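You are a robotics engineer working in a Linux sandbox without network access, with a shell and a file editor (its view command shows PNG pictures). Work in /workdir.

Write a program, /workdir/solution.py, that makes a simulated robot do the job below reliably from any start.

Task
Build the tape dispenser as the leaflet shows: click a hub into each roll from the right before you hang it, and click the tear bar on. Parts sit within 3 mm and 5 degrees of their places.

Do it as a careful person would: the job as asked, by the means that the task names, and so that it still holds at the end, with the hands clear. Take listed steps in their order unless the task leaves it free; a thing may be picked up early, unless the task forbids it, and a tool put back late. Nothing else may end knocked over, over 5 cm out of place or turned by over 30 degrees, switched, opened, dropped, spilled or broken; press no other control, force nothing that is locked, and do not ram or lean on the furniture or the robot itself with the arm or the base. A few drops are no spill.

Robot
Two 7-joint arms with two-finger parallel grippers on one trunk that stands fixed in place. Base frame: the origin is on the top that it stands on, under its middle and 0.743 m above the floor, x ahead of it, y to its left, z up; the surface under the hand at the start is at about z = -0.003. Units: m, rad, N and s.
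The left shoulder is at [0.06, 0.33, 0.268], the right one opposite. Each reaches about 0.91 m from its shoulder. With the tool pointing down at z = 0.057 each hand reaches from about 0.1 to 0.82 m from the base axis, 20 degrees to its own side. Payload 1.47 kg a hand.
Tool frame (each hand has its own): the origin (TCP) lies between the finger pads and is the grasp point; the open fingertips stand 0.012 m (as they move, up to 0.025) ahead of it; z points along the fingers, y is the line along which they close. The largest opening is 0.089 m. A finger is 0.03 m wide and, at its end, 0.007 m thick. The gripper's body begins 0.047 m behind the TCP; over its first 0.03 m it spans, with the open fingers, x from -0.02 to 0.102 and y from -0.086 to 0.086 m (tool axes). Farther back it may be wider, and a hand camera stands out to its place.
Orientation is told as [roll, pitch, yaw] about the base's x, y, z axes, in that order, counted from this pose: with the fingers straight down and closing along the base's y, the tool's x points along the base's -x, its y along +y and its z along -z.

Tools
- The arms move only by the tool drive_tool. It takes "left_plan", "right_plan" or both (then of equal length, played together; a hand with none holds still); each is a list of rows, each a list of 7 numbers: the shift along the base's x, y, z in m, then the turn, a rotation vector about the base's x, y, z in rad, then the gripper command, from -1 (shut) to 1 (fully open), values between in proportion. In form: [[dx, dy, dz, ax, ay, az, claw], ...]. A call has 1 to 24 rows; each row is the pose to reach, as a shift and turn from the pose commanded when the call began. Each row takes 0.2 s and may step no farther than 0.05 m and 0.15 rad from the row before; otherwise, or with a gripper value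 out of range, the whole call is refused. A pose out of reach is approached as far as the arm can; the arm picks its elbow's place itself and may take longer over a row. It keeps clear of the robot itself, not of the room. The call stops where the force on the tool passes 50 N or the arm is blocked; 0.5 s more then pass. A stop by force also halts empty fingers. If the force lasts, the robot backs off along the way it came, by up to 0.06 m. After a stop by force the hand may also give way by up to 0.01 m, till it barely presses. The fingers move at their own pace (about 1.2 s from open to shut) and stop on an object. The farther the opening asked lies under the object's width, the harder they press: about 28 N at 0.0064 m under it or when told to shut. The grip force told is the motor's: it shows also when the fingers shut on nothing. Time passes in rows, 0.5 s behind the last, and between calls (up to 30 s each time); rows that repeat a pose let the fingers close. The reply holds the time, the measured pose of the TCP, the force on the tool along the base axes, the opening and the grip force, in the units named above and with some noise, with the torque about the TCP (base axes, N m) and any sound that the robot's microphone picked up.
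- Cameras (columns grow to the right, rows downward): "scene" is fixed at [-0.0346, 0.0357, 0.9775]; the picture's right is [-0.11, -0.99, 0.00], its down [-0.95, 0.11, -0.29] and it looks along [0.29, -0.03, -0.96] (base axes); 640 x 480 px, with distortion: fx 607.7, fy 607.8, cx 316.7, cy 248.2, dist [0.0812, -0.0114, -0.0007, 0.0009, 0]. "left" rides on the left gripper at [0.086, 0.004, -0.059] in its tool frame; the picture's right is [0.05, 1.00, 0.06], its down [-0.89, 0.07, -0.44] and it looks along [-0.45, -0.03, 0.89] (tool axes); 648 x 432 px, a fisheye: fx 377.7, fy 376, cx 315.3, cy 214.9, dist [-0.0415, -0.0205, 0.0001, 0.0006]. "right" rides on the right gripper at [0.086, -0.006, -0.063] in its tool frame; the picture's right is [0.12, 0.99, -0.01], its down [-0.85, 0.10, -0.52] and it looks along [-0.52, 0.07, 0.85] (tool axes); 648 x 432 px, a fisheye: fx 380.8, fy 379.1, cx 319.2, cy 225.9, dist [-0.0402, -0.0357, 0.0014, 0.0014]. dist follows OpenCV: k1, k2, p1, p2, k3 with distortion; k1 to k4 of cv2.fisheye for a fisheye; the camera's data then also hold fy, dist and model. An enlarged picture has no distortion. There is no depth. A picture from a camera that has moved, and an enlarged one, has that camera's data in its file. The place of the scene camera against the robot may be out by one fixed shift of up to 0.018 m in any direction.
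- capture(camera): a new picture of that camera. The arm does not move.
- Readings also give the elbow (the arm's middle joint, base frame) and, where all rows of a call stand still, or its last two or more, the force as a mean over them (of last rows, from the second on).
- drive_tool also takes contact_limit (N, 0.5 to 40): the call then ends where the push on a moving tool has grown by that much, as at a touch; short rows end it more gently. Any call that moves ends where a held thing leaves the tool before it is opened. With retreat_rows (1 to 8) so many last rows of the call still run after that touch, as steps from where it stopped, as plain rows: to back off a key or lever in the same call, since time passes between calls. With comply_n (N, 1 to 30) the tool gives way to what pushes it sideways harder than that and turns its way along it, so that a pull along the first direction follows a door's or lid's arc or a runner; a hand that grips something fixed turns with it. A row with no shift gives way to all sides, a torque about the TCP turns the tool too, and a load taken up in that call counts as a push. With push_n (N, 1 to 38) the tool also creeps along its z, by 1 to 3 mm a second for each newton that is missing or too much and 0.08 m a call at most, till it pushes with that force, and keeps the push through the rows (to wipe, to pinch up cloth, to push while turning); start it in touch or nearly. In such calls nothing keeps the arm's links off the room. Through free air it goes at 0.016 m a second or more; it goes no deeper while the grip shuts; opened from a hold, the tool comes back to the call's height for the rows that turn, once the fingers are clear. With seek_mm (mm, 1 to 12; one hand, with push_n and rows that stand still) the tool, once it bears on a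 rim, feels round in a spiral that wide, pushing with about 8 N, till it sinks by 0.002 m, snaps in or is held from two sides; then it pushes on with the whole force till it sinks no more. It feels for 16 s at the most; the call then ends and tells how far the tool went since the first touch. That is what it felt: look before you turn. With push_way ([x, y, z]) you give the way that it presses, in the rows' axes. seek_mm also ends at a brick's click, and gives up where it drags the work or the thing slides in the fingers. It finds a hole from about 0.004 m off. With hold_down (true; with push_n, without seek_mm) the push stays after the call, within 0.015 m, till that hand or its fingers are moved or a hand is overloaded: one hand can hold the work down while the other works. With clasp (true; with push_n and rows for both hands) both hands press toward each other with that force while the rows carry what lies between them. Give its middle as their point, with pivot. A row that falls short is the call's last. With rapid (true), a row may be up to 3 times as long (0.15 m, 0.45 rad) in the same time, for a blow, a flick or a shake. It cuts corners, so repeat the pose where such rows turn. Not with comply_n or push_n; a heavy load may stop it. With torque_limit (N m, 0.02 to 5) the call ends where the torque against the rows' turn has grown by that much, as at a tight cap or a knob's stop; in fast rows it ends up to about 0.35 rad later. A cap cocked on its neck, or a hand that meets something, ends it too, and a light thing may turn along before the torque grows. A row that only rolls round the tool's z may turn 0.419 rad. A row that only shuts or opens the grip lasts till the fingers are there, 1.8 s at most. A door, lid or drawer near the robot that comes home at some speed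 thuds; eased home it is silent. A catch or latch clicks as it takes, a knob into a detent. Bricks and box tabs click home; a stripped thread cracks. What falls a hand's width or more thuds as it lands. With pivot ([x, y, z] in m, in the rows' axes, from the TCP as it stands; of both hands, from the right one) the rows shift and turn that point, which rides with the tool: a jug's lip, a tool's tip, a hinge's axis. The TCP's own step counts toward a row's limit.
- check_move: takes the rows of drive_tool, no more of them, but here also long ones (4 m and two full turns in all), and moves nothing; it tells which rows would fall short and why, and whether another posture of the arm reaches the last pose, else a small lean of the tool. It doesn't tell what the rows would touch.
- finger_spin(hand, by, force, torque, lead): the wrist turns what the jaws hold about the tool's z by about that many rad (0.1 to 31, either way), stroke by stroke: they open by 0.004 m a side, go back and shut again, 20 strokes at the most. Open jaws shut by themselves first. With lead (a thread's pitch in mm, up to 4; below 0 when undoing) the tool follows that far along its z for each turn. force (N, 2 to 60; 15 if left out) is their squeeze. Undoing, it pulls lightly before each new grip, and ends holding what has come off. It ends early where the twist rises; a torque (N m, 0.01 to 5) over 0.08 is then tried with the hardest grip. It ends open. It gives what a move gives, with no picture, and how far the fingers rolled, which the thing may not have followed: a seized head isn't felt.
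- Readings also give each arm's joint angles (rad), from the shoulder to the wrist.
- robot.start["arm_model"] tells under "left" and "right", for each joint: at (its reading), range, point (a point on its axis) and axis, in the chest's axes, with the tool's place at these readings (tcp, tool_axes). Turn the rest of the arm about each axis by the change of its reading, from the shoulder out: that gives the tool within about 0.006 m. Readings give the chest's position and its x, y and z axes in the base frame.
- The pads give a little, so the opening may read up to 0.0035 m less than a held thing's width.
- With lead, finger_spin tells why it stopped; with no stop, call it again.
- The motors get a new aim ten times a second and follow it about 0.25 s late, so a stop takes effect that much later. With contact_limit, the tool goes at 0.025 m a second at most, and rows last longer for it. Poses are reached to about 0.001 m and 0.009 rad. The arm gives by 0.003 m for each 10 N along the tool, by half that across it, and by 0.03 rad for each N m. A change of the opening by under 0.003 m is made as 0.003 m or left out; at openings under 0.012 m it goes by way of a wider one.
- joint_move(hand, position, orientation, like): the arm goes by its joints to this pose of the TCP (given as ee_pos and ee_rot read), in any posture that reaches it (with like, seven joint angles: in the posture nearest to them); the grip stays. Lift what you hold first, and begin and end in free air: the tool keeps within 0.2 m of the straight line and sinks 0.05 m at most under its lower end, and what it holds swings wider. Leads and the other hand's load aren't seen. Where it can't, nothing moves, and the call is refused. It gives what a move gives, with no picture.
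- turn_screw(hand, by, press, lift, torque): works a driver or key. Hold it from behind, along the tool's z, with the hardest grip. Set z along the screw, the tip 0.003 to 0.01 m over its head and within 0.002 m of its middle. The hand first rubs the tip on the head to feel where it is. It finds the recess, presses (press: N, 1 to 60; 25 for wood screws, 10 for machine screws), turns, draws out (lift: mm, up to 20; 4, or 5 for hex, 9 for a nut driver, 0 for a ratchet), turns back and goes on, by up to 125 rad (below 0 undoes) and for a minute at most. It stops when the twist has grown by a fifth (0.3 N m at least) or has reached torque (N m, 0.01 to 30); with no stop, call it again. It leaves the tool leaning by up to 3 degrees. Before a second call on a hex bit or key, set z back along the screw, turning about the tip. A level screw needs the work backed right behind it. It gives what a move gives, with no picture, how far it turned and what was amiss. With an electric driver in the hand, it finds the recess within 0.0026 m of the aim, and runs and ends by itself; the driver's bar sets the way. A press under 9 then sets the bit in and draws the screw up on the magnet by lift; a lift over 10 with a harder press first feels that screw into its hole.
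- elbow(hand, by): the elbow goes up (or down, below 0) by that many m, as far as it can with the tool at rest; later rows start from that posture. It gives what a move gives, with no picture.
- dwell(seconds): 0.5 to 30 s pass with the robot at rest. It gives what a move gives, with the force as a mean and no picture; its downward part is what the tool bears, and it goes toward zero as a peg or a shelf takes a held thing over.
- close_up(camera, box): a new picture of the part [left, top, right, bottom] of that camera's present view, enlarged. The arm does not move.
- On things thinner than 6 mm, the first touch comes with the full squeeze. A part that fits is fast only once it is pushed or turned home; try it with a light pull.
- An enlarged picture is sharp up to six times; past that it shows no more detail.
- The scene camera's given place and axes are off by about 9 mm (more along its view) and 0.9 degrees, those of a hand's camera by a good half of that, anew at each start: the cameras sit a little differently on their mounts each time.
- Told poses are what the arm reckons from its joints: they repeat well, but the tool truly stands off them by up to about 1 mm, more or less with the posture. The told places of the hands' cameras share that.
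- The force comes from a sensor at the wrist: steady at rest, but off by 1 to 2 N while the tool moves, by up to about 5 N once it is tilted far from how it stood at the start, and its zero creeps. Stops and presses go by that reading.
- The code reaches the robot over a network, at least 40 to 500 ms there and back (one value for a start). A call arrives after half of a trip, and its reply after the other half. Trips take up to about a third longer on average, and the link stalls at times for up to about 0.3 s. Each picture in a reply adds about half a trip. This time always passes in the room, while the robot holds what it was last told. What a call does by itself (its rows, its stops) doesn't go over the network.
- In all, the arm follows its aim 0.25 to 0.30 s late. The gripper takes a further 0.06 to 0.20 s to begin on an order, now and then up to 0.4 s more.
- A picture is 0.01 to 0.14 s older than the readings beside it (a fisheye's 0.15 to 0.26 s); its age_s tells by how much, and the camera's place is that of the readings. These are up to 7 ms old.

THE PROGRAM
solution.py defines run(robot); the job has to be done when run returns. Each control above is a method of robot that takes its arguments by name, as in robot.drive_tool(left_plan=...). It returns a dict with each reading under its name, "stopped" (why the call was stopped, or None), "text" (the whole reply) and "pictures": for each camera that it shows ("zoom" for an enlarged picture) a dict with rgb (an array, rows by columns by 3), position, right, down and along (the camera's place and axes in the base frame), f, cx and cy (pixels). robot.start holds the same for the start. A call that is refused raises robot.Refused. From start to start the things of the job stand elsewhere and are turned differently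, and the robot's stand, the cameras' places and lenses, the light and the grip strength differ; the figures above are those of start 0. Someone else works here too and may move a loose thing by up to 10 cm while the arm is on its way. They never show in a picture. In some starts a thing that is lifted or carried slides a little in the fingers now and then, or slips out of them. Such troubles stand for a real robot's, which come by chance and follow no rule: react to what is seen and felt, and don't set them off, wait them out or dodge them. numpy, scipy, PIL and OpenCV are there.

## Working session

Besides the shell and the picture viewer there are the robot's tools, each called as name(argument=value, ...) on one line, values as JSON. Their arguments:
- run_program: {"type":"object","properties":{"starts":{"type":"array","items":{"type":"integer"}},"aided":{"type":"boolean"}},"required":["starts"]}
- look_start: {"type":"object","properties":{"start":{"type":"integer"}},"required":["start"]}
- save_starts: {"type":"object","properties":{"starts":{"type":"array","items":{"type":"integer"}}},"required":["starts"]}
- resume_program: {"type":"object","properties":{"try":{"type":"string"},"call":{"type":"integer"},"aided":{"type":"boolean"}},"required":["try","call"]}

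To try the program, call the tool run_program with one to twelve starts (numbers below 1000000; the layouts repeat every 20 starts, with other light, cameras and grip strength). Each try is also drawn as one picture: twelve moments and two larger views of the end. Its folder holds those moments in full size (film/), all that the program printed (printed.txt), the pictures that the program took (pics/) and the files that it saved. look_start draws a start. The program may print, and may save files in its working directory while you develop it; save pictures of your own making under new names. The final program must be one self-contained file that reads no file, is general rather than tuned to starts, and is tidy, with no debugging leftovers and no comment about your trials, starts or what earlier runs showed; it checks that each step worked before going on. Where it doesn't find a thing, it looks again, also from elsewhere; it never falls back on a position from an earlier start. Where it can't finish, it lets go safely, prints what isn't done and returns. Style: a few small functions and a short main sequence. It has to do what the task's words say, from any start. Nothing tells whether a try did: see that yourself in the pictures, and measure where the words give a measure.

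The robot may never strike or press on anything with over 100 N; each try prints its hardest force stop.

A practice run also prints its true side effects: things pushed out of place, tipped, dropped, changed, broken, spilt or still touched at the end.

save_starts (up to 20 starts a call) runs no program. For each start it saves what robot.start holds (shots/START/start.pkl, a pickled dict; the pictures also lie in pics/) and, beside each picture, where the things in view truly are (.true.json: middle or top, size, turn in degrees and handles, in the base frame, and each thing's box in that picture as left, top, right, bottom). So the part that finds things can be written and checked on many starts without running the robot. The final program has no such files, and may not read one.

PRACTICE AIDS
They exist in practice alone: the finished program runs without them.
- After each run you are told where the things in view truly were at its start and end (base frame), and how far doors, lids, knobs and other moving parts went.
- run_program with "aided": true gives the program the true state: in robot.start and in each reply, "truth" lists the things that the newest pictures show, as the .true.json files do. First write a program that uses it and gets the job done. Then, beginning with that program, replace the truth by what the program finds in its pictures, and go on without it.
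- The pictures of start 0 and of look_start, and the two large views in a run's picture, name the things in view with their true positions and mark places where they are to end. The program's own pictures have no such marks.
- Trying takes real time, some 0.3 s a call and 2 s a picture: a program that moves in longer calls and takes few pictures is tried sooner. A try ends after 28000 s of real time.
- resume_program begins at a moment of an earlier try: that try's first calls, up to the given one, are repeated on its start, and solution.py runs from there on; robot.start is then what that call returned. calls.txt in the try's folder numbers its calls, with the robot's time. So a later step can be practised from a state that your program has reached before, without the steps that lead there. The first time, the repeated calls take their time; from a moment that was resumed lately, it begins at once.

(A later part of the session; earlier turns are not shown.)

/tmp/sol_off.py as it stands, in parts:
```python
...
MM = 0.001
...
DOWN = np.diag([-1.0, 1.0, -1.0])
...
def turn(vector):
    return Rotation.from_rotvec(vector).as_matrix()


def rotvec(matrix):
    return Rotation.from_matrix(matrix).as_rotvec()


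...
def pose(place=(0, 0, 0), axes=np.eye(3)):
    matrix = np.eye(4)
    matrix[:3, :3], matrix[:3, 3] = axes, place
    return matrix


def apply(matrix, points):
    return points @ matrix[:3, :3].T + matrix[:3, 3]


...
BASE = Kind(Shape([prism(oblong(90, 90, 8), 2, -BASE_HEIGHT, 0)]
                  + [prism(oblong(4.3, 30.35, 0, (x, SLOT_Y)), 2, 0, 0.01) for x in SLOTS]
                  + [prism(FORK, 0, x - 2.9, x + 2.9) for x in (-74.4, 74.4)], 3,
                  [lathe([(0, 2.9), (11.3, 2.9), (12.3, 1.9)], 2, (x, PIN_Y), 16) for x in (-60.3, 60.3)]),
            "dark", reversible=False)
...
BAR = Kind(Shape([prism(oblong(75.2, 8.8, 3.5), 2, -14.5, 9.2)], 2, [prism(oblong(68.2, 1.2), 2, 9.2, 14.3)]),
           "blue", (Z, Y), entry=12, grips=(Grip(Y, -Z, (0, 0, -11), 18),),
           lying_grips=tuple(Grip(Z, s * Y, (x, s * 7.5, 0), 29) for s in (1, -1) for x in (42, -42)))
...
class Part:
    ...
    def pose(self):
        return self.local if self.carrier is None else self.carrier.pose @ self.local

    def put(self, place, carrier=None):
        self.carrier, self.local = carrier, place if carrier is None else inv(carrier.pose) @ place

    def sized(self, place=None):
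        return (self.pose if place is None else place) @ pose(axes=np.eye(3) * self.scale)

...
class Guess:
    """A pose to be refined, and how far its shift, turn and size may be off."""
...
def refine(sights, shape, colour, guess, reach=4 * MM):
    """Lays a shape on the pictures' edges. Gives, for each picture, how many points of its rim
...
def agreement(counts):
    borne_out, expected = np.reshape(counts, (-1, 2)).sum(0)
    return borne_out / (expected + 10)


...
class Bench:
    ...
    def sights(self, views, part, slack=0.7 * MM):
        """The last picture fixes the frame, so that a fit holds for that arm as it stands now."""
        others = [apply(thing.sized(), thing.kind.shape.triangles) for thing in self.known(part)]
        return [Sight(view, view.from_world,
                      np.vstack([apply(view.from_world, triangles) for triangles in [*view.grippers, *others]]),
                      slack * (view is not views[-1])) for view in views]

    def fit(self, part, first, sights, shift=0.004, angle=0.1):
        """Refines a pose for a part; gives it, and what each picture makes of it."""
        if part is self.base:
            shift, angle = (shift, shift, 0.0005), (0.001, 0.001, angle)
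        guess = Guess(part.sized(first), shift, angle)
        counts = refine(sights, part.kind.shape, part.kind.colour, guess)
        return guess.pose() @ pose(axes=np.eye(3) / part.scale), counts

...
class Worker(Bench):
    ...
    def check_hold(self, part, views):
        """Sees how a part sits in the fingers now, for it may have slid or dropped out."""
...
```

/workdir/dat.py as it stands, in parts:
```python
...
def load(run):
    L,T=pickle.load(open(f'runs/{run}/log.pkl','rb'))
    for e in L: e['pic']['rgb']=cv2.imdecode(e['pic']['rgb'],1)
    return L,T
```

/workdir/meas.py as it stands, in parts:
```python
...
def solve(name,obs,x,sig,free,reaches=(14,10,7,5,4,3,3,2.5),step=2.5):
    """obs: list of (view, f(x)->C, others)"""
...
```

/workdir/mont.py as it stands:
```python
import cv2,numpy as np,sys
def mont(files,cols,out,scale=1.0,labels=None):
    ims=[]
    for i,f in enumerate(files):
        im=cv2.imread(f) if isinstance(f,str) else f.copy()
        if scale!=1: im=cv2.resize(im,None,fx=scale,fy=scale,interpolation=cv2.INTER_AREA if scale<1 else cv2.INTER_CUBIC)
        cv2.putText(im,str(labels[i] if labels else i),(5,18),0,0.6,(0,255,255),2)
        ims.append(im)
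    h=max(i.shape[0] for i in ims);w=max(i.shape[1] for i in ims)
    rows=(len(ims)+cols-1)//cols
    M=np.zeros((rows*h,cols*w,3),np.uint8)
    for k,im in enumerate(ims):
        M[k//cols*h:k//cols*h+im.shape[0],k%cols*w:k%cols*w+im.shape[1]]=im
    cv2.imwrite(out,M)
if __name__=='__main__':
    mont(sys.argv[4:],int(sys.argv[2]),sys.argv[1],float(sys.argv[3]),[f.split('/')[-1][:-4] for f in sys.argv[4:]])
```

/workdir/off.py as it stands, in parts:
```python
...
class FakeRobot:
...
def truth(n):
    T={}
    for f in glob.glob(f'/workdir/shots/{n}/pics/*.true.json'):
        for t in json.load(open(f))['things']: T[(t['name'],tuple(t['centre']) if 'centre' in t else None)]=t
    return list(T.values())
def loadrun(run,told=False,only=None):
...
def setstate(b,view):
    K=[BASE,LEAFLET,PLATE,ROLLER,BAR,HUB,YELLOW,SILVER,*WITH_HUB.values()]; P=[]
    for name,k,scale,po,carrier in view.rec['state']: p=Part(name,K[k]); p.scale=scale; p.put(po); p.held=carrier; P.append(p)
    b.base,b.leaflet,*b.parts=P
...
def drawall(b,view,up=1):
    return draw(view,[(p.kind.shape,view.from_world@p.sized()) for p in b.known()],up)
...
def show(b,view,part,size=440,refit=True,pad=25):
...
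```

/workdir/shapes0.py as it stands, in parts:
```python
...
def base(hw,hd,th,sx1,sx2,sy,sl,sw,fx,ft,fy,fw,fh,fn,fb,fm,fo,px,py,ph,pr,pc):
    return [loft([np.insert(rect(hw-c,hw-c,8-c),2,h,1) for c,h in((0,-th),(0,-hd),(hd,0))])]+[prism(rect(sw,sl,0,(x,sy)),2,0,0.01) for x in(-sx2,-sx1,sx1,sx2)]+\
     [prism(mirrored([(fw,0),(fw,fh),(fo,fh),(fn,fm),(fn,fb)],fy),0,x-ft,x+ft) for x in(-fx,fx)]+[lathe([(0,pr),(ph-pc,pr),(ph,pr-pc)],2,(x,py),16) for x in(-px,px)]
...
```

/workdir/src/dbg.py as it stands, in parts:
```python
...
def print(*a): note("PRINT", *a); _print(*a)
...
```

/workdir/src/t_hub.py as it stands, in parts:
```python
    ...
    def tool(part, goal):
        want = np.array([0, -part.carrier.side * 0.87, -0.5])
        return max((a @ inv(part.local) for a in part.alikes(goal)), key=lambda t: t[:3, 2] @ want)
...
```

```bash
cd /workdir && python3 -c "
from off import *
ims=[]
for i in (11,13,12,19,21,17):
    b,views=loadrun('015_start0',only=[i]); setstate(b,views[i]); ims.append(drawall(b,views[i]))
mont(ims,3,'v/a.png',0.85)"; grep -B30 "view 18" runs/015_start0/log.txt | grep -v reach | cut -c1-150
```

```text
confirm yellow roll [0.814] [232] [-0.129 -1.754 0.237] [-0 0.059 0.001]
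  #48 l 100.600 [246.300 -233.700 108.900] [0.052 -0.002 1.684] F [0.2, 0.1, 0.1] w 89 q [1.4, 0.5, -0.1, 1.6, 0.2, 1.0, -0.3] 
  view 15 left
confirm yellow roll [0.815 0.797] [232 232] [0.832 0.024 -0.440] [-0.001 0.013 -0]
  #50 l 102 [246.500 -233.700 108.900] [0.059 -0.003 1.684] F [0.0, 0.1, 0.1] w 89 q [1.3, 0.6, -0.1, 1.6, 0.2, 1.0, -0.3] 
  #51 l 103 [247.400 -233 100] [0.068 -0.009 1.686] F [0.1, 0.1, 0.3] w 89 q [1.3, 0.6, -0.1, 1.6, 0.2, 1.0, -0.3] 
  #52 l 104.100 [247.100 -233.100 100.900] [0.068 -0.007 1.686] F [-0.1, 0.2, 0.0] w 89 q [1.3, 0.6, -0.1, 1.6, 0.2, 1.0, -0.3] 
  #53 l 105.100 [248 -234.100 100.700] [0.076 -0.011 1.686] F [0.2, 0.3, -0.1] w 89 q [1.3, 0.6, -0.1, 1.6, 0.2, 1.0, -0.3] 
  #54 l 108.400 [244 -233.200 53.400] [0.076 -0.011 1.686] F [0.4, 0.2, 0.0] w 89 q [1.3, 0.6, -0.1, 1.7, 0.2, 0.9, -0.3] {'contact_limit': 6}
  #55 l 110 [244 -233 53.500] [0.070 -0.009 1.686] F [0.0, 0.6, 0.2] w 78.100 q [1.3, 0.6, -0.1, 1.7, 0.2, 0.9, -0.3] 
  #56 l 111.300 [243.900 -233.600 73.900] [0.070 -0.009 1.686] F [0.2, 0.3, -1.0] w 78.100 q [1.3, 0.6, -0.1, 1.7, 0.2, 0.9, -0.3] 
  #57 l 115.800 [369.400 287.500 299.900] [-0.274 0.122 0.391] F [0.4, -0.2, -1.2] w 78.100 q [1.0, -0.9, -0.8, 2.4, -0.3, 1.4, -2.3] 
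chose right 0.037
  #59 r 118.500 [426.700 -301 149.700] [-0.003 0.194 -1.438] F [0.1, 0.1, -0.6] w 89 q [0.8, -0.3, -0.8, 2.5, -0.0, 0.9, -1.7] 
  view 16 right
confirm hub [0.684] [285] [0.343 0.992 4.698] [-0.143 0.090 -0.017]
  #61 r 120.300 [372.800 -301.800 89.900] [-0.105 0.061 -1.468] F [0.0, 0.1, -0.4] w 81.900 q [0.8, -0.3, -0.7, 2.7, -0.2, 0.8, -1.5] 
  view 17 right
confirm hub [0.873 0.887] [287 262] [-0.897 -1.225 -2.733] [-0.070 0.084 0.018]
  #63 r 122.300 [372.800 -301.800 89.700] [-0.103 0.063 -1.468] F [0.1, 0.2, -0.7] w 51.800 q [0.8, -0.3, -0.7, 2.7, -0.2, 0.8, -1.5] 
  #64 r 123.600 [373.900 -297.400 77.300] [-0.199 -0.005 -1.450] F [0.1, 0.1, -0.4] w 51.800 q [0.8, -0.1, -0.7, 2.6, -0.1, 0.8, -1.5] 
  #65 r 124.600 [374.800 -298.800 77.100] [-0.196 0.004 -1.459] F [0.2, 0.0, -0.4] w 51.800 q [0.8, -0.1, -0.7, 2.6, -0.1, 0.8, -1.5] 
  #66 r 125.700 [373.500 -298.300 77] [-0.197 -0.005 -1.450] F [0.3, 0.3, -0.5] w 51.800 q [0.8, -0.1, -0.7, 2.6, -0.1, 0.8, -1.5] 
  #67 r 128.100 [368.600 -298.300 47.900] [-0.199 0.002 -1.452] F [0.2, 0.1, -0.2] w 51.800 q [0.8, -0.0, -0.7, 2.6, -0.0, 0.7, -1.6] {'contact_limit'
  #68 r 129.700 [368.500 -298.300 48.100] [-0.199 0.002 -1.452] F [0.2, 0.2, 0.1] w 43.200 q [0.8, -0.0, -0.7, 2.6, -0.0, 0.7, -1.6] 
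  #69 r 131 [369.100 -298.300 68.200] [-0.199 0.003 -1.452] F [0.2, 0.1, -0.8] w 43.200 q [0.8, -0.1, -0.7, 2.6, -0.1, 0.8, -1.5] 
  #70 r 134.400 [369.400 -373.500 300.300] [0.234 0.190 -0.658] F [0.1, 0.0, -0.8] w 43.200 q [0.8, -0.9, -0.8, 2.3, -0.3, 1.5, -2.2] 
  #71 l 139.900 [335.100 39.300 205.800] [0.934 0.260 2.948] F [0.2, 0.3, -1.3] w 78.100 q [1.2, -0.5, -0.7, 2.8, 1.1, 0.5, -0.7] 
  #72 l 141.500 [330.400 6.500 193.400] [1.040 0.003 3.131] F [0.5, 0.0, -1.0] w 78.100 q [1.4, -0.4, -0.7, 2.7, 1.5, 0.6, -0.7] 
  #73 r 145.600 [253.400 -15.300 198.400] [1.040 -0.002 -0.005] F [-0.6, -0.1, -0.5] w 43.200 q [1.7, -1.0, -1.2, 3.1, -0.1, -0.1, -2.6] 
  view 18 right
```

View /workdir/v/a.png

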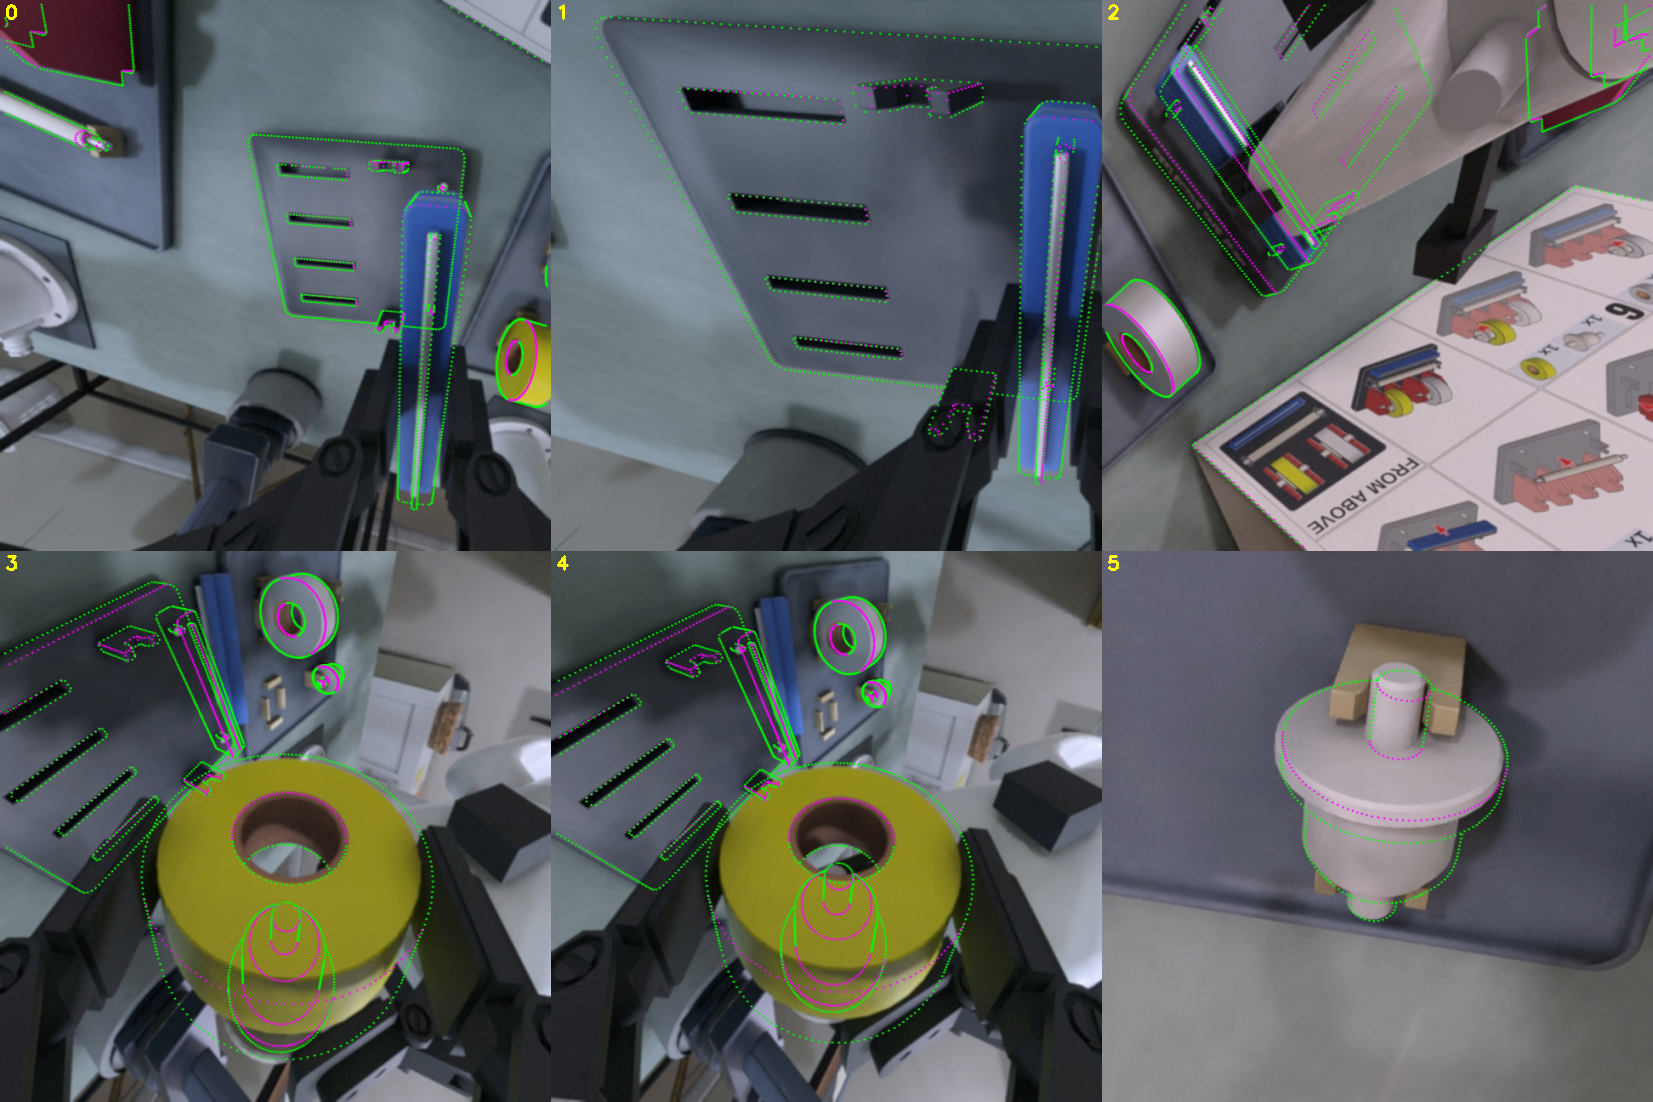

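```bash
cd /workdir && cat > t7.py <<'E'
from off import *
b,views=loadrun('015_start0',only=[10,11,12,13]); 
ims=[]
for i in (11,13,12):
    v=views[i]; setstate(b,v); bar=[p for p in b.parts if p.kind is BAR][0]
    s=b.sights([v],b.base); g=Guess(b.base.sized(),0.005,0.05); c=refine(s,BASE.shape,'dark',g); B=g.pose()@pose(axes=np.eye(3)/b.base.scale)
    print('base free',agreement(c),B[:3,3]*1000,rotvec(B[:3,:3]))
    B2,c=b.fit(b.base,b.base.pose,s); print('base prior',agreement(c),B2[:3,3]*1000,rotvec(B2[:3,:3]))
    for d in ((0,0,0),(2,0,2),(-2,0,2),(2,0,-2),(-2,0,-2)):
        P,c=b.fit(bar,bar.pose@pose(np.array(d)*MM),b.sights([v],bar)); r=inv(B)@P
        print('  bar',round(agreement(c),2),P[:3,3]*1000,r[:3,3]*1000/b.base.scale,r[:3,0],r[:3,1])
    if i!=11: bar.put(P); ims.append(show(b,v,bar,700))
mont(ims,2,'v/a.png')
E
python3 t7.py
```

```text
base free 0.8135759599540943 [279.16  -42.437  17.219] [0.    0.004 0.33 ]
base prior 0.779714727509827 [279.566 -42.845  18.255] [ 0.    -0.001  0.33 ]
  bar 0.8 [ 300.451 -108.739  163.447] [ -1.962 -71.672 150.922] [-1.    -0.008  0.006] [ 0.008 -1.     0.015]
  bar 0.72 [ 298.924 -109.401  164.758] [ -3.679 -71.807 152.268] [-0.999 -0.008  0.031] [ 0.009 -1.     0.024]
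  bar 0.8 [ 300.456 -108.738  163.47 ] [ -1.957 -71.673 150.946] [-1.    -0.008  0.006] [ 0.008 -1.     0.014]
  bar 0.75 [ 298.503 -109.393  162.999] [ -4.081 -71.66  150.451] [-1.    -0.006  0.   ] [ 0.006 -1.     0.024]
  bar 0.8 [ 300.45  -108.738  163.437] [ -1.963 -71.671 150.911] [-1.    -0.008  0.006] [ 0.008 -1.     0.014]
base free 0.930713000396961 [280.075 -43.157  17.407] [-0.006  0.     0.333]
base prior 0.869639604395272 [280.227 -43.291  17.406] [-0.001 -0.002  0.333]
  bar 0.92 [ 303.171 -110.149   48.409] [ -0.087 -73.284  31.567] [-1.     0.008 -0.01 ] [-0.008 -1.     0.001]
  bar 0.79 [ 301.116 -110.906   48.844] [ -2.347 -73.332  32.013] [-1.     0.008  0.   ] [-0.008 -1.     0.005]
  bar 0.92 [ 303.175 -110.149   48.417] [ -0.083 -73.285  31.575] [-1.     0.008 -0.011] [-0.008 -1.     0.001]
  bar 0.92 [ 303.167 -110.149   48.404] [ -0.091 -73.283  31.562] [-1.     0.008 -0.01 ] [-0.008 -1.     0.001]
  bar 0.92 [ 303.173 -110.148   48.41 ] [ -0.085 -73.284  31.568] [-1.     0.008 -0.01 ] [-0.008 -1.     0.001]
base free 0.1851997087112 [278.707 -43.047  19.142] [0.029 0.003 0.337]
base prior 0.33420821031961906 [278.434 -43.358  18.413] [-0.    -0.001  0.326]
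  bar 0.31 [ 301.153 -109.674   52.013] [ -0.8   -71.508  36.01 ] [-1.     0.013 -0.027] [-0.011 -0.996 -0.091]
  bar 0.74 [ 300.375 -113.251   51.907] [ -2.778 -74.726  35.998] [-1.    -0.005  0.023] [ 0.009 -0.983  0.181]
  bar 0.43 [ 306.551 -110.887   51.555] [  4.041 -74.542  35.618] [-1.    -0.007  0.027] [ 0.012 -0.983  0.181]
  bar 0.72 [ 300.064 -110.816   45.82 ] [ -2.262 -72.433  29.649] [-0.999  0.03  -0.034] [-0.031 -0.999  0.03 ]
  bar 0.43 [ 302.921 -110.125   46.251] [  0.756 -72.722  30.097] [-0.998  0.037 -0.046] [-0.038 -0.999  0.03 ]
```

View /workdir/v/a.png

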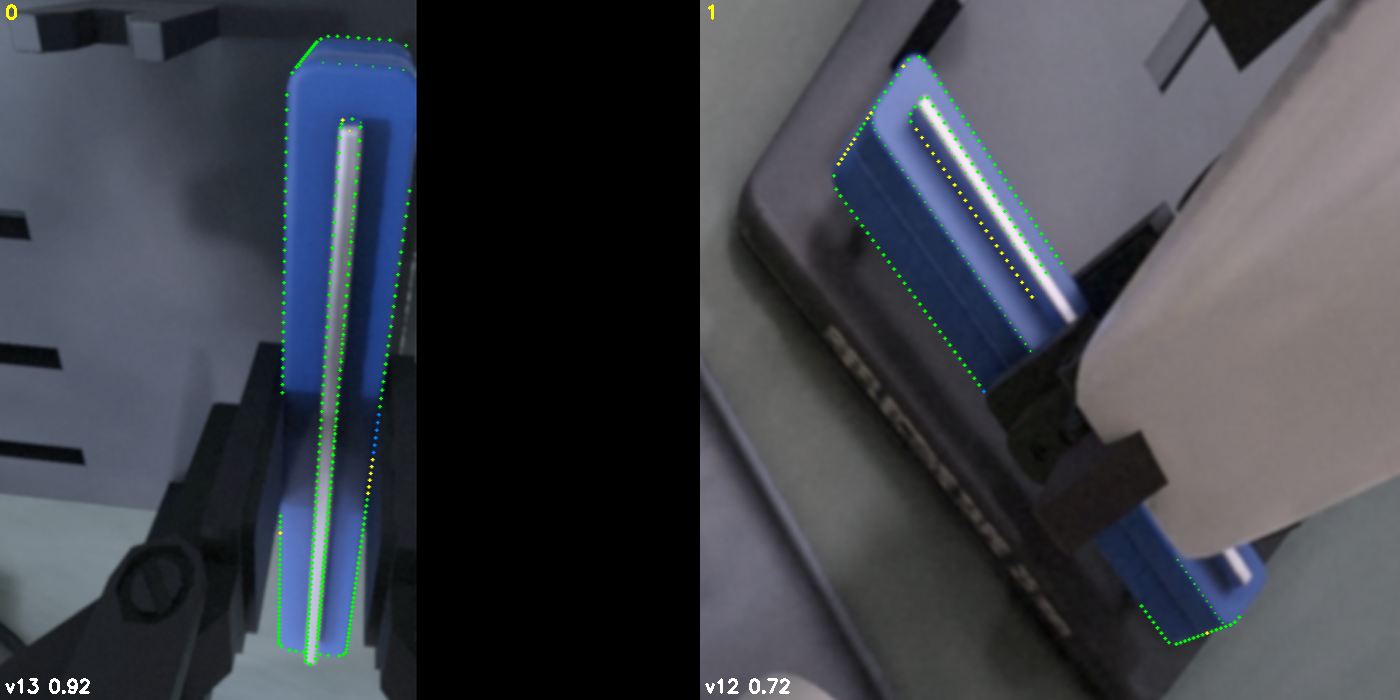

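```bash
cd /workdir && cat > t7.py <<'E'
from off import *
b,views=loadrun('015_start0',only=[8,9,10,11,12,13,14]); 
for i in (8,9,10,11,12,13,14):
    v=views[i]; setstate(b,v); bar=[p for p in b.parts if p.kind is BAR][0]
    print(i,v.hand.name,'tool',v.tool[:3,3]*1000,'bar',bar.pose[:3,3]*1000,'local',(inv(v.tool)@bar.pose)[:3,3]*1000,'base',b.base.pose[:3,3]*1000)
E
python3 t7.py; grep -B16 "view 10" runs/015_start0/log.txt | cut -c1-150; cat runs/015_start0/pics/0[23]*zoom.json | head -c 900
```

```text
8 left tool [291.311 249.898 152.789] bar [231.545 255.423  21.054] local [  0.69   61.415 131.089] base [277.914 -41.686  19.334]
9 left tool [230.953 256.324  69.154] bar [231.666 256.69   18.654] local [-0.031 -0.066 50.507] base [277.914 -41.686  19.334]
10 right tool [ 370.866 -370.962  299.973] bar [ 300.29  -109.263  166.422] local [187.134 121.512 203.763] base [277.914 -41.686  19.334]
11 left tool [ 299.735 -108.748  180.319] bar [ 300.29  -109.263  166.422] local [ 0.407  0.642 13.897] base [277.914 -41.686  19.334]
12 right tool [ 370.869 -370.857  299.973] bar [ 302.983 -110.248   50.056] local [163.23   96.097 314.81 ] base [279.56  -42.853  18.332]
13 left tool [ 302.486 -110.407   65.797] bar [ 302.983 -110.248   50.056] local [ 0.64   0.16  15.736] base [279.56  -42.853  18.332]
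14 left tool [ 183.392 -239.104  150.165] bar [ 303.464 -110.514   31.551] local [-113.619 -134.103  118.866] base [280.223 -43.289  17.398]
find hub [0.588 0.595 0.406 0.393 0.363 0.339 0.406 0.452] [0.368 -0.320 0.029]
leaflet 0 0.561
chose left 0.036
  #19 l 57.500 [291.100 250 152.600] [-0.012 0 1.470] F [0.1, 0.1, 0.0] w 89 q [0.6, -0.8, -0.3, 2.9, -0.2, 1.0, -1.2] 
  view 8 left
confirm tear bar [0.713] [332] [0.121 1.267 -2.401] [0.017 -0.007 -0.006]
  #21 l 59.600 [230.600 256.300 68.800] [-0.012 -0.007 1.468] F [0.5, 0.1, 0.2] w 57 q [1.0, -1.1, -0.9, 3.2, -0.9, 1.1, -0.7] 
  view 9 left
confirm tear bar [0.731 0.847] [332 332] [-0.227 -0.725 2.770] [-0.011 0.007 0.004]
  #23 l 61.500 [230.700 256.400 68.800] [-0.014 -0.007 1.468] F [0.5, 0.1, 0.2] w 26.900 q [1.0, -1.1, -0.9, 3.2, -0.9, 1.1, -0.7] 
  #24 l 62.500 [231 255.800 63.900] [-0.011 -0.001 1.468] F [0.2, 0.0, -0.2] w 26.900 q [0.9, -1.1, -0.9, 3.2, -0.9, 1.0, -0.7] 
  #25 l 65.300 [231.300 256.200 35.300] [-0.012 -0.001 1.468] F [0.2, 0.2, -0.1] w 26.900 q [1.1, -1.1, -1.2, 3.1, -1.3, 1.1, -0.5] {'contact_limit': 
  #26 l 66.900 [231.300 256.200 35.200] [-0.011 -0.001 1.468] F [0.1, -0.1, 0.0] w 17.600 q [1.1, -1.1, -1.2, 3.1, -1.3, 1.1, -0.5] 
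  #27 l 68.200 [231.700 256.300 55.800] [-0.012 -0.001 1.468] F [0.4, 0.0, -0.5] w 17.600 q [1.1, -1.2, -1.1, 3.1, -1.1, 1.2, -0.6] 
chose left 0.061
  #29 l 73.100 [300.100 -109.300 180.200] [0.002 -0.003 -2.807] F [0.1, 0.4, -0.9] w 17.600 q [1.5, 0.2, -0.5, 2.0, 0.1, 1.0, 1.3] 
  view 10 right
{"position": [0.2778, 0.1638, 0.2113], "right": [-0.9963, 0.0504, -0.0706], "down": [0.0139, 0.8959, 0.4441], "along": [0.0857, 0.4414, -0.8933], "f": 519.3, "cx": 68.4, "cy": 334.0, "age_s": 0.189}{"position": [0.2173, 0.1698, 0.127], "right": [-0.9961, 0.0512, -0.0724], "down": [0.0131, 0.8926, 0.4507], "along": [0.0876, 0.4479, -0.8897], "f": 364.8, "cx": 321.2, "cy": 267.5, "age_s": 0.209}{"position": [0.3012, -0.342, 0.3754], "right": [0.5291, 0.8099, 0.2531], "down": [0.7223, -0.5864, 0.3665], "along": [0.4453, -0.011, -0.8954], "f": 525.2, "cx": -26.4, "cy": 650.7, "age_s": 0.232}{"position": [0.3834, -0.0838, 0.2386], "right": [0.376, -0.9248, -0.0583], "down": [-0.818, -0.3607, 0.4479], "along": [-0.4352, -0.1207, -0.8922], "f": 294.6, "cx": 501.6, "cy": 325.0, "age_s": 0.195}
```

```bash
cd /workdir && cat >> off.py <<'E'
def sethand(view):
    h=view.hand; h.reply=dict(h.reply); h.reply[h.name+'_ee_pos']=view.tool[:3,3]; h.reply[h.name+'_ee_rot']=Rotation.from_matrix(view.tool[:3,:3]@DOWN).as_euler('xyz'); h.reply[h.name+'_width']=view.rec['opening']
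def worker(run,idx):
    b,views=loadrun(run,only=idx); b.__class__=Builder; views=[views[i] for i in idx]
    setstate(b,views[-1])
    for v in views: sethand(v)
    for p in b.parts:
        if p.held: p.put(p.pose,{'left':b.left,'right':b.right,'base':b.base}[p.held])
    return b,views
E
cat > t7.py <<'E'
from off import *
b,views=worker('015_start0',[18,19])
roll=[p for p in b.parts if p.held=='left'][0]
print(roll.local)
b.check_hold(roll,views[1:]); b.check_hold(roll,views[1:]); print(roll.local)
mont([show(b,v,roll,500,False) for v in views],2,'v/a.png')
E
python3 t7.py
```

```text
[[-1.     0.    -0.001  0.001]
 [ 0.     1.    -0.002 -0.   ]
 [ 0.001 -0.002 -1.     0.009]
 [ 0.     0.     0.     1.   ]]
hold yellow roll [0.224 0.695 0.413] [0.695] [255.000] [-6.763 0.198 5.753] [-0.004 0.026 -0.000]
hold yellow roll [0.687 0.687 0.438] [0.687] [256.000] [0.022 0.007 -0.018] [-0.004 -0.000 0.000]
[[-1.     0.    -0.026 -0.006]
 [ 0.001  1.    -0.01   0.   ]
 [ 0.026 -0.01  -1.     0.015]
 [ 0.     0.     0.     1.   ]]
```

View /workdir/v/a.png

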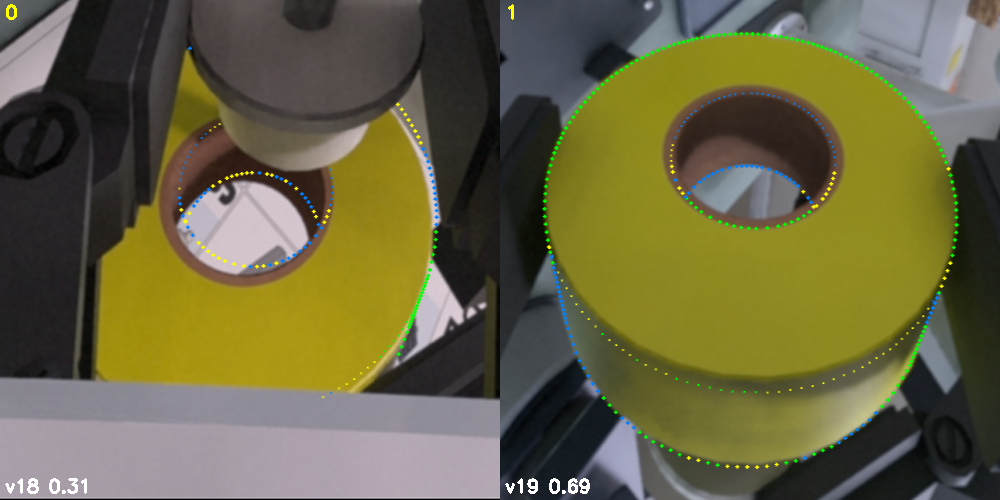

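```bash
cd /workdir && ls runs/012_start9/film runs/012_start9/pics | head -50; grep -h "leant\|blocked" runs/0{09,10,11,12}_start{3,9}/log.txt runs/007*/printed.txt 2>/dev/null | cut -c1-330; python3 -c "
from off import *
for n in range(20):
    T=truth(n); L=[t for t in T if 'leaflet' in t['name']][0]; B=[t for t in T if 'base' in t['name']][0]
    a=np.radians(L['yaw']+90); u=np.array([np.cos(a),np.sin(a)]); v=np.array([-u[1],u[0]])
    sh=np.array([0.06,-0.33])-L['centre'][:2]
    print(n,L['centre'][:2],L['yaw'],'right shoulder in room',(sh@u).round(2),(sh@v).round(2),'base',B['centre'][:2],B['yaw'],[t['centre'][:2] for t in T if 'hub' in t['name']], [t['name'] for t in T if not any(k in t['name'] for k in ('tape','plate','roller','bar','tray'))])
"
```

```text
runs/012_start9/film:
00_0s.png
01_6s.png
02_6s.png
03_11s.png
04_17s.png
05_17s.png
06_22s.png
07_22s.png
08_30s.png
09_37s.png
10_37s.png
11_38s.png

runs/012_start9/pics:
000_left.json
000_left.png
000_right.json
000_right.png
000_scene.json
000_scene.png
011_left.json
011_left.png
013_left.json
013_left.png
017_right.json
017_right.png
020_right.json
020_right.png
KEYS {'stopped in row 6 (right hand)': 'the arm was blocked (forearm on something outside); the commanded pose is now the measured one', 'hardest press of base, trunk or arm so far': '45 N', 'the right forearm leant on something, up to 46 N': '', 'stops so far': 1}
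  #45 r 106.700 [231.100 -253.900 187] [-0.024 0.038 -1.562] F [0.0, 0.4, -0.1] w 40.300 q [1.3, -1.5, -0.7, 2.9, -0.7, 1.7, -0.4]  the right forearm leant on something, up to 46 N hardest press of base, trunk or arm so far: 45 N stops so far: 1 stopped in row 6 (right hand): the arm was blocked (forearm on something outside); t
<run_path>.Setback: the right hand did not arrive (stopped in row 6 (right hand): the arm was blocked (forearm on something outside); the commanded pose is now the measured one)
KEYS {'the right upper arm leant on something, up to 15 N': ''}
  #11 r 24.400 [238.800 30 399.700] [1.384 0.124 0.588] F [-0.2, -0.1, 0.0] w 88.800 q [2.1, -1.3, -1.1, 2.5, 0.3, 0.7, -2.8]  the right upper arm leant on something, up to 15 N
JM right [0.648 -0.199 0.033 2.046 0.005 1.295 -2.461] -> [0.412 -0.485 0.033 2.272 0.010 1.356 -2.466] [-0.023 -0.364 0.552] [33 66 6.300] 2.300 stopped (right hand): the arm was blocked (forearm on something outside); the commanded pose is now the measured one
KEYS {'stopped in row 5 (right hand)': 'the arm was blocked (upper arm on something outside); the commanded pose is now the measured one', 'the right upper arm leant on something, up to 44 N': ''}
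  #13 r 37.400 [279.900 42.800 397.800] [1.386 0.127 0.592] F [1.6, 0.9, -0.1] w 88.800 q [2.1, -1.2, -1.2, 2.4, 0.3, 0.8, -2.9]  the right upper arm leant on something, up to 44 N hardest press of base, trunk or arm so far: 47 N stops so far: 2 stopped in row 5 (right hand): the arm was blocked (upper arm on something outside);
0 [0.561, -0.001] -91.0 right shoulder in room -0.5 -0.34 base [0.278, -0.043] 19.0 [[0.368, -0.321], [0.255, -0.334]] ['small orange t-shirt', 'ironing tub']
1 [0.552, -0.162] -93.0 right shoulder in room -0.48 -0.19 base [0.191, -0.132] 164.0 [[0.327, -0.438], [0.209, -0.431]] []
2 [0.56, -0.086] -93.0 right shoulder in room -0.49 -0.27 base [0.31, -0.039] 101.0 [[0.348, -0.36], [0.233, -0.347]] []
3 [0.603, 0.008] -104.0 right shoulder in room -0.45 -0.46 base [0.252, 0.049] -84.0 [[0.322, -0.285], [0.213, -0.271]] []
4 [0.578, 0.122] -80.0 right shoulder in room -0.59 -0.36 base [0.346, 0.104] 11.0 [[0.43, -0.182], [0.322, -0.2]] ['small orange t-shirt', 'ironing tub']
5 [0.623, -0.011] -79.0 right shoulder in room -0.61 -0.21 base [0.355, -0.066] 104.0 [[0.463, -0.313], [0.356, -0.327]] ['small orange t-shirt', 'ironing tub']
6 [0.546, 0.12] -88.0 right shoulder in room -0.5 -0.43 base [0.313, 0.081] -175.0 [[0.356, -0.204], [0.248, -0.217]] ['small orange t-shirt', 'ironing tub']
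7 [0.574, -0.063] -100.0 right shoulder in room -0.46 -0.35 base [0.271, -0.007] 148.0 [[0.345, -0.327], [0.227, -0.317]] []
8 [0.58, -0.157] -96.0 right shoulder in room -0.5 -0.23 base [0.337, -0.045] 114.0 [[0.352, -0.366], [0.228, -0.346]] []
9 [0.532, -0.022] -121.0 right shoulder in room -0.25 -0.51 base [0.193, 0.109] -149.0 [[0.175, -0.22], [0.079, -0.16]] ['small orange t-shirt', 'ironing tub', 'small orange t-shirt']
10 [0.583, -0.044] -94.0 right shoulder in room -0.5 -0.32 base [0.256, -0.089] -72.0 [[0.359, -0.408], [0.246, -0.411]] ['small orange t-shirt']
11 [0.612, -0.011] -83.0 right shoulder in room -0.59 -0.25 base [0.266, -0.099] 10.0 [[0.449, -0.349], [0.333, -0.368]] []
12 [0.614, -0.014] -81.0 right shoulder in room -0.6 -0.23 base [0.372, -0.022] 2.0 [[0.466, -0.315], [0.344, -0.335]] []
13 [0.605, -0.067] -102.0 right shoulder in room -0.48 -0.37 base [0.335, -0.002] -95.0 [[0.367, -0.31], [0.253, -0.286]] []
14 [0.579, -0.118] -100.0 right shoulder in room -0.47 -0.3 base [0.35, -0.064] -12.0 [[0.335, -0.355], [0.223, -0.336]] ['small orange t-shirt', 'ironing tub']
15 [0.536, -0.096] -94.0 right shoulder in room -0.46 -0.27 base [0.283, -0.022] 40.0 [[0.321, -0.33], [0.212, -0.334]] ['small orange t-shirt', 'ironing tub']
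16 [0.587, -0.117] -97.0 right shoulder in room -0.5 -0.28 base [0.266, 0.018] -97.0 [[0.344, -0.277], [0.233, -0.26]] ['small orange t-shirt', 'ironing tub']
17 [0.586, -0.127] -98.0 right shoulder in room -0.49 -0.27 base [0.216, 0.017] 83.0 [[0.334, -0.305], [0.222, -0.292]] ['small orange t-shirt', 'ironing tub']
18 [0.585, 0.001] -86.0 right shoulder in room -0.55 -0.29 base [0.304, -0.052] -81.0 [[0.414, -0.354], [0.289, -0.361]] []
19 [0.604, -0.079] -103.0 right shoulder in room -0.47 -0.37 base [0.304, -0.016] -115.0 [[0.367, -0.339], [0.247, -0.332]] []
```

```bash
cd /workdir && ls runs/012_start3/pics; python3 -c "
from mont import *; import glob
f=sorted(glob.glob('runs/012_start9/pics/0[12]*.png'))+sorted(glob.glob('runs/012_start3/pics/0[12]*.png'))[:1]+['runs/012_start9/film/04_17s.png']
mont(f,3,'v/a.png',0.8,[x[-22:] for x in f])"
```

```text
000_left.json
000_left.png
000_right.json
000_right.png
000_scene.json
000_scene.png
006_left.json
006_left.png
009_left.json
009_left.png
013_right.json
013_right.png
016_right.json
016_right.png
```

View /workdir/v/a.png

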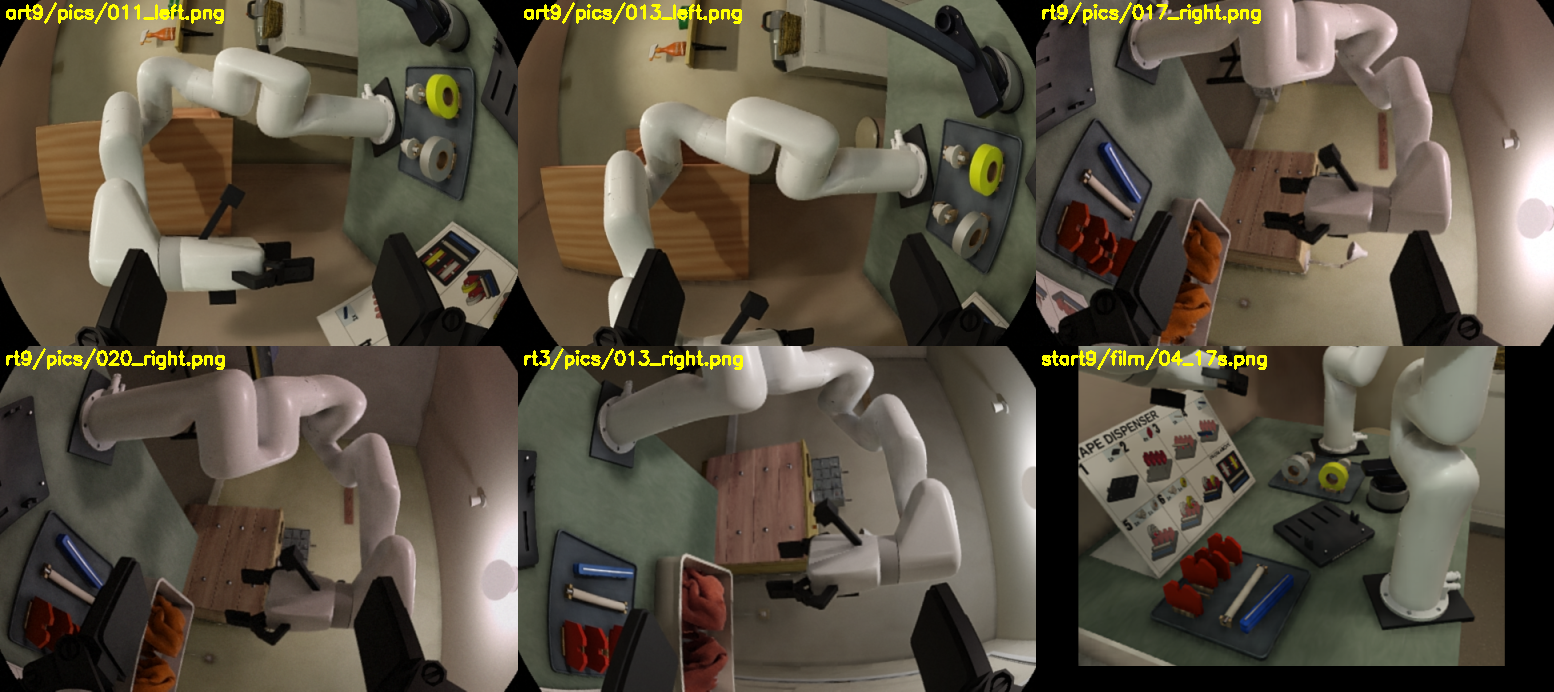

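```bash
cd /workdir && cat > t7.py <<'E'
from off import *
def ray(f,p):
    c=json.load(open(f)); K=np.array([[c['f'],0,c['cx']],[0,c['fy'],c['cy']],[0,0,1]])
    u=cv2.fisheye.undistortPoints(np.array([[p]],float)/0.8,K,np.array(c['dist']))[0,0]
    d=u[0]*np.array(c['right'])+u[1]*np.array(c['down'])+np.array(c['along']); return np.array(c['position']),d/norm(d)
a=np.radians(-31); R=pose([0.532,-0.022,0],turn(Z*a))
for p,q in (((232,121),(231,165)),((233,236),(231,278)),((36,127),(23,167))):
    A=np.zeros((3,3));B=np.zeros(3)
    for o,d in (ray('runs/012_start9/pics/011_left.json',p),ray('runs/012_start9/pics/013_left.json',q)):
        P=np.eye(3)-np.outer(d,d);A+=P;B+=P@o
    x=np.linalg.solve(A,B); print(x,apply(inv(R),x))
s=FakeRobot(0).start
for k in ('left','right'): print(s['arm_model'][k])
for n in range(20):
    s=FakeRobot(n).start; print(n,s['right_ee_pos'],s['right_joint angles'],s['left_ee_pos'],s['left_joint angles'])
E
python3 t7.py
```

```text
[-0.021 -0.539  0.345] [-0.208 -0.728  0.345]
[ 0.297 -0.733  0.34 ] [ 0.165 -0.731  0.34 ]
[-0.018 -0.508  1.016] [-0.221 -0.7    1.016]
{'at': [1.28002, -0.38938, -0.77318, 2.18986, -0.28292, 1.24878, -2.50367], 'range': [[-3.05433, 3.05433], [-2.02458, 2.05949], [-3.05433, 3.05433], [-0.05236, 3.15905], [-3.05433, 3.05433], [-1.65806, 3.10669], [-3.05433, 3.05433]], 'point': [[0.06, 0.33, 0.0], [0.06, 0.33, 0.0], [0.0281, 0.4366, 0.2711], [0.0732, 0.4138, 0.2854], [0.3662, 0.2239, 0.2479], [0.3662, 0.2239, 0.2479], [0.4273, 0.1786, 0.1509]], 'axis': [[0.0, 0.0, -1.0], [0.958, 0.2867, 0.0], [0.1089, -0.3638, -0.9251], [0.5003, 0.8242, -0.2652], [-0.7627, 0.5645, 0.3156], [0.5949, 0.8038, -0.0003], [-0.0005, 0.0008, 1.0]], 'slides': [False, False, False, False, False, False, False], 'tcp': [0.4274, 0.1785, 0.0011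], 'tool_axes': [[-1.0, -0.0008, -0.0005], [-0.0008, 1.0, -0.0008], [0.0005, -0.0008, -1.0]]}
{'at': [1.13586, -0.48241, -0.65799, 2.18777, -0.29391, 1.35664, -2.54085], 'range': [[-3.05433, 3.05433], [-2.02458, 2.05949], [-3.05433, 3.05433], [-0.05236, 3.15905], [-3.05433, 3.05433], [-1.65806, 3.10669], [-3.05433, 3.05433]], 'point': [[0.06, -0.33, 0.0], [0.06, -0.33, 0.0], [0.0027, -0.4533, 0.2596], [0.0473, -0.4335, 0.2789], [0.3493, -0.2541, 0.2783], [0.3493, -0.2541, 0.2783], [0.4119, -0.2112, 0.1813]], 'axis': [[0.0, 0.0, 1.0], [-0.9069, 0.4213, 0.0], [-0.1955, -0.4208, 0.8858], [-0.4893, 0.8246, 0.2838], [0.8063, 0.5518, -0.2132], [-0.5646, 0.8254, 0.0008], [-0.001, 0.0003, -1.0]], 'slides': [False, False, False, False, False, False, False], 'tcp': [0.4117, -0.2111, 0.0315], 'tool_axes': [[-1.0, 0.0007, 0.001], [0.0007, 1.0, 0.0003], [-0.001, 0.0003, -1.0]]}
0 [0.4116, -0.2111, 0.2995] [1.136, -0.482, -0.658, 2.189, -0.293, 1.356, -2.541] [0.4274, 0.1783, 0.2692] [1.279, -0.389, -0.773, 2.19, -0.283, 1.25, -2.503]
1 [0.4614, -0.3796, 0.3031] [1.37, -0.801, -1.063, 2.039, -0.679, 1.567, -2.665] [0.4627, 0.0189, 0.3186] [0.438, 0.103, 0.236, 1.66, -0.024, 1.381, -2.464]
2 [0.4164, -0.2019, 0.3106] [1.141, -0.447, -0.648, 2.136, -0.269, 1.375, -2.546] [0.3786, 0.0997, 0.3152] [0.965, -0.307, -0.291, 2.089, -0.089, 1.347, -2.435]
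3 [0.3739, -0.1161, 0.3006] [0.965, -0.354, -0.312, 2.168, -0.11, 1.312, -2.442] [0.4112, 0.2133, 0.297] [1.234, -0.531, -0.731, 2.196, -0.353, 1.37, -2.492]
4 [0.4626, 0.0188, 0.3215] [0.572, 0.188, 0.161, 1.543, -0.031, 1.412, -2.407] [0.4357, 0.4801, 0.2587] [-0.997, -0.279, 0.56, 2.194, 0.157, 1.192, 2.627]
5 [0.4169, -0.2015, 0.2435] [1.147, -0.424, -0.707, 2.306, -0.291, 1.182, -2.541] [0.4199, 0.1925, 0.261] [1.274, -0.447, -0.782, 2.243, -0.328, 1.244, -2.492]
6 [0.4622, -0.0306, 0.2665] [0.377, 0.087, 0.274, 1.831, -0.024, 1.229, -2.482] [0.3849, 0.4442, 0.2901] [-0.953, -0.531, 0.494, 2.292, 0.25, 1.335, 2.567]
7 [0.4437, -0.1316, 0.2537] [0.843, -0.15, -0.346, 2.119, -0.054, 1.164, -2.618] [0.349, 0.1767, 0.3349] [1.133, -0.597, -0.468, 2.206, -0.258, 1.484, -2.384]
8 [0.4254, -0.1821, 0.2611] [1.157, -0.363, -0.682, 2.222, -0.241, 1.215, -2.548] [0.3556, 0.1638, 0.3219] [1.101, -0.541, -0.449, 2.217, -0.229, 1.426, -2.398]
9 [0.3863, -0.0642, 0.2864] [0.648, -0.194, 0.033, 2.079, 0.005, 1.255, -2.461] [0.493, 0.372, 0.2891] [-1.11, -0.255, 0.913, 2.021, 0.211, 1.285, 2.869]
10 [0.4229, -0.3262, 0.2876] [1.241, -0.764, -0.908, 2.217, -0.579, 1.477, -2.585] [0.4527, 0.0973, 0.2714] [0.529, -0.07, 0.007, 1.993, 0.0, 1.218, -2.608]
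11 [0.4014, -0.2316, 0.2829] [1.115, -0.56, -0.672, 2.276, -0.347, 1.337, -2.532] [0.4576, 0.0699, 0.2446] [0.435, 0.009, 0.145, 1.984, -0.002, 1.15, -2.562]
12 [0.4441, -0.1299, 0.2615] [0.827, -0.15, -0.326, 2.098, -0.052, 1.185, -2.62] [0.4259, 0.1799, 0.2651] [1.279, -0.394, -0.775, 2.204, -0.288, 1.241, -2.501]
13 [0.3779, -0.1013, 0.3297] [0.944, -0.309, -0.271, 2.051, -0.084, 1.389, -2.443] [0.3322, 0.2071, 0.3502] [0.913, -0.653, -0.33, 2.227, -0.201, 1.543, -2.491]
14 [0.3902, -0.2483, 0.3285] [1.108, -0.625, -0.63, 2.183, -0.353, 1.491, -2.538] [0.4588, 0.1772, 0.2497] [1.36, -0.264, -0.913, 2.14, -0.225, 1.175, -2.592]
15 [0.3542, -0.1664, 0.322] [1.073, -0.55, -0.429, 2.227, -0.225, 1.422, -2.407] [0.4074, 0.2194, 0.2527] [1.253, -0.559, -0.794, 2.318, -0.407, 1.262, -2.468]
16 [0.4473, -0.1175, 0.2536] [0.606, -0.108, -0.099, 2.086, -0.012, 1.164, -2.63] [0.4642, 0.3349, 0.258] [1.365, -0.684, -1.103, 2.164, -0.614, 1.372, -2.632]
17 [0.4434, -0.1319, 0.2791] [0.937, -0.171, -0.428, 2.059, -0.075, 1.239, -2.602] [0.3959, 0.2391, 0.301] [1.203, -0.639, -0.712, 2.241, -0.405, 1.424, -2.484]
18 [0.5497, -0.33, 0.2162] [-1.285, 0.892, 1.693, 1.916, -0.892, 1.447, -2.51] [0.3668, 0.1362, 0.3344] [0.726, -0.396, -0.131, 2.122, -0.052, 1.414, -2.531]
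19 [0.4387, -0.1472, 0.2948] [1.152, -0.248, -0.628, 2.054, -0.15, 1.292, -2.562] [0.4343, 0.1599, 0.3013] [0.852, -0.25, -0.377, 2.07, -0.094, 1.306, -2.632]
```

```bash
cd /workdir && cat > solution.py <<'E'
def run(robot):
    for h in ("left", "right"):
        print(h, robot.start[h + "_joint angles"], robot.start[h + "_elbow"], robot.start[h + "_ee_pos"])
        for k in range(3):
            try:
                r = robot.elbow(hand=h, by=0.3)
                extra = [l for l in r["text"].splitlines() if not l.startswith(("t:", "left_", "right_", "chest", "left joints", "right joints"))]
                print(r["t"], r[h + "_joint angles"], r[h + "_elbow"], r[h + "_ee_pos"], extra)
            except robot.Refused as e: print("refused", e)
E
```

```text
(no output)
```

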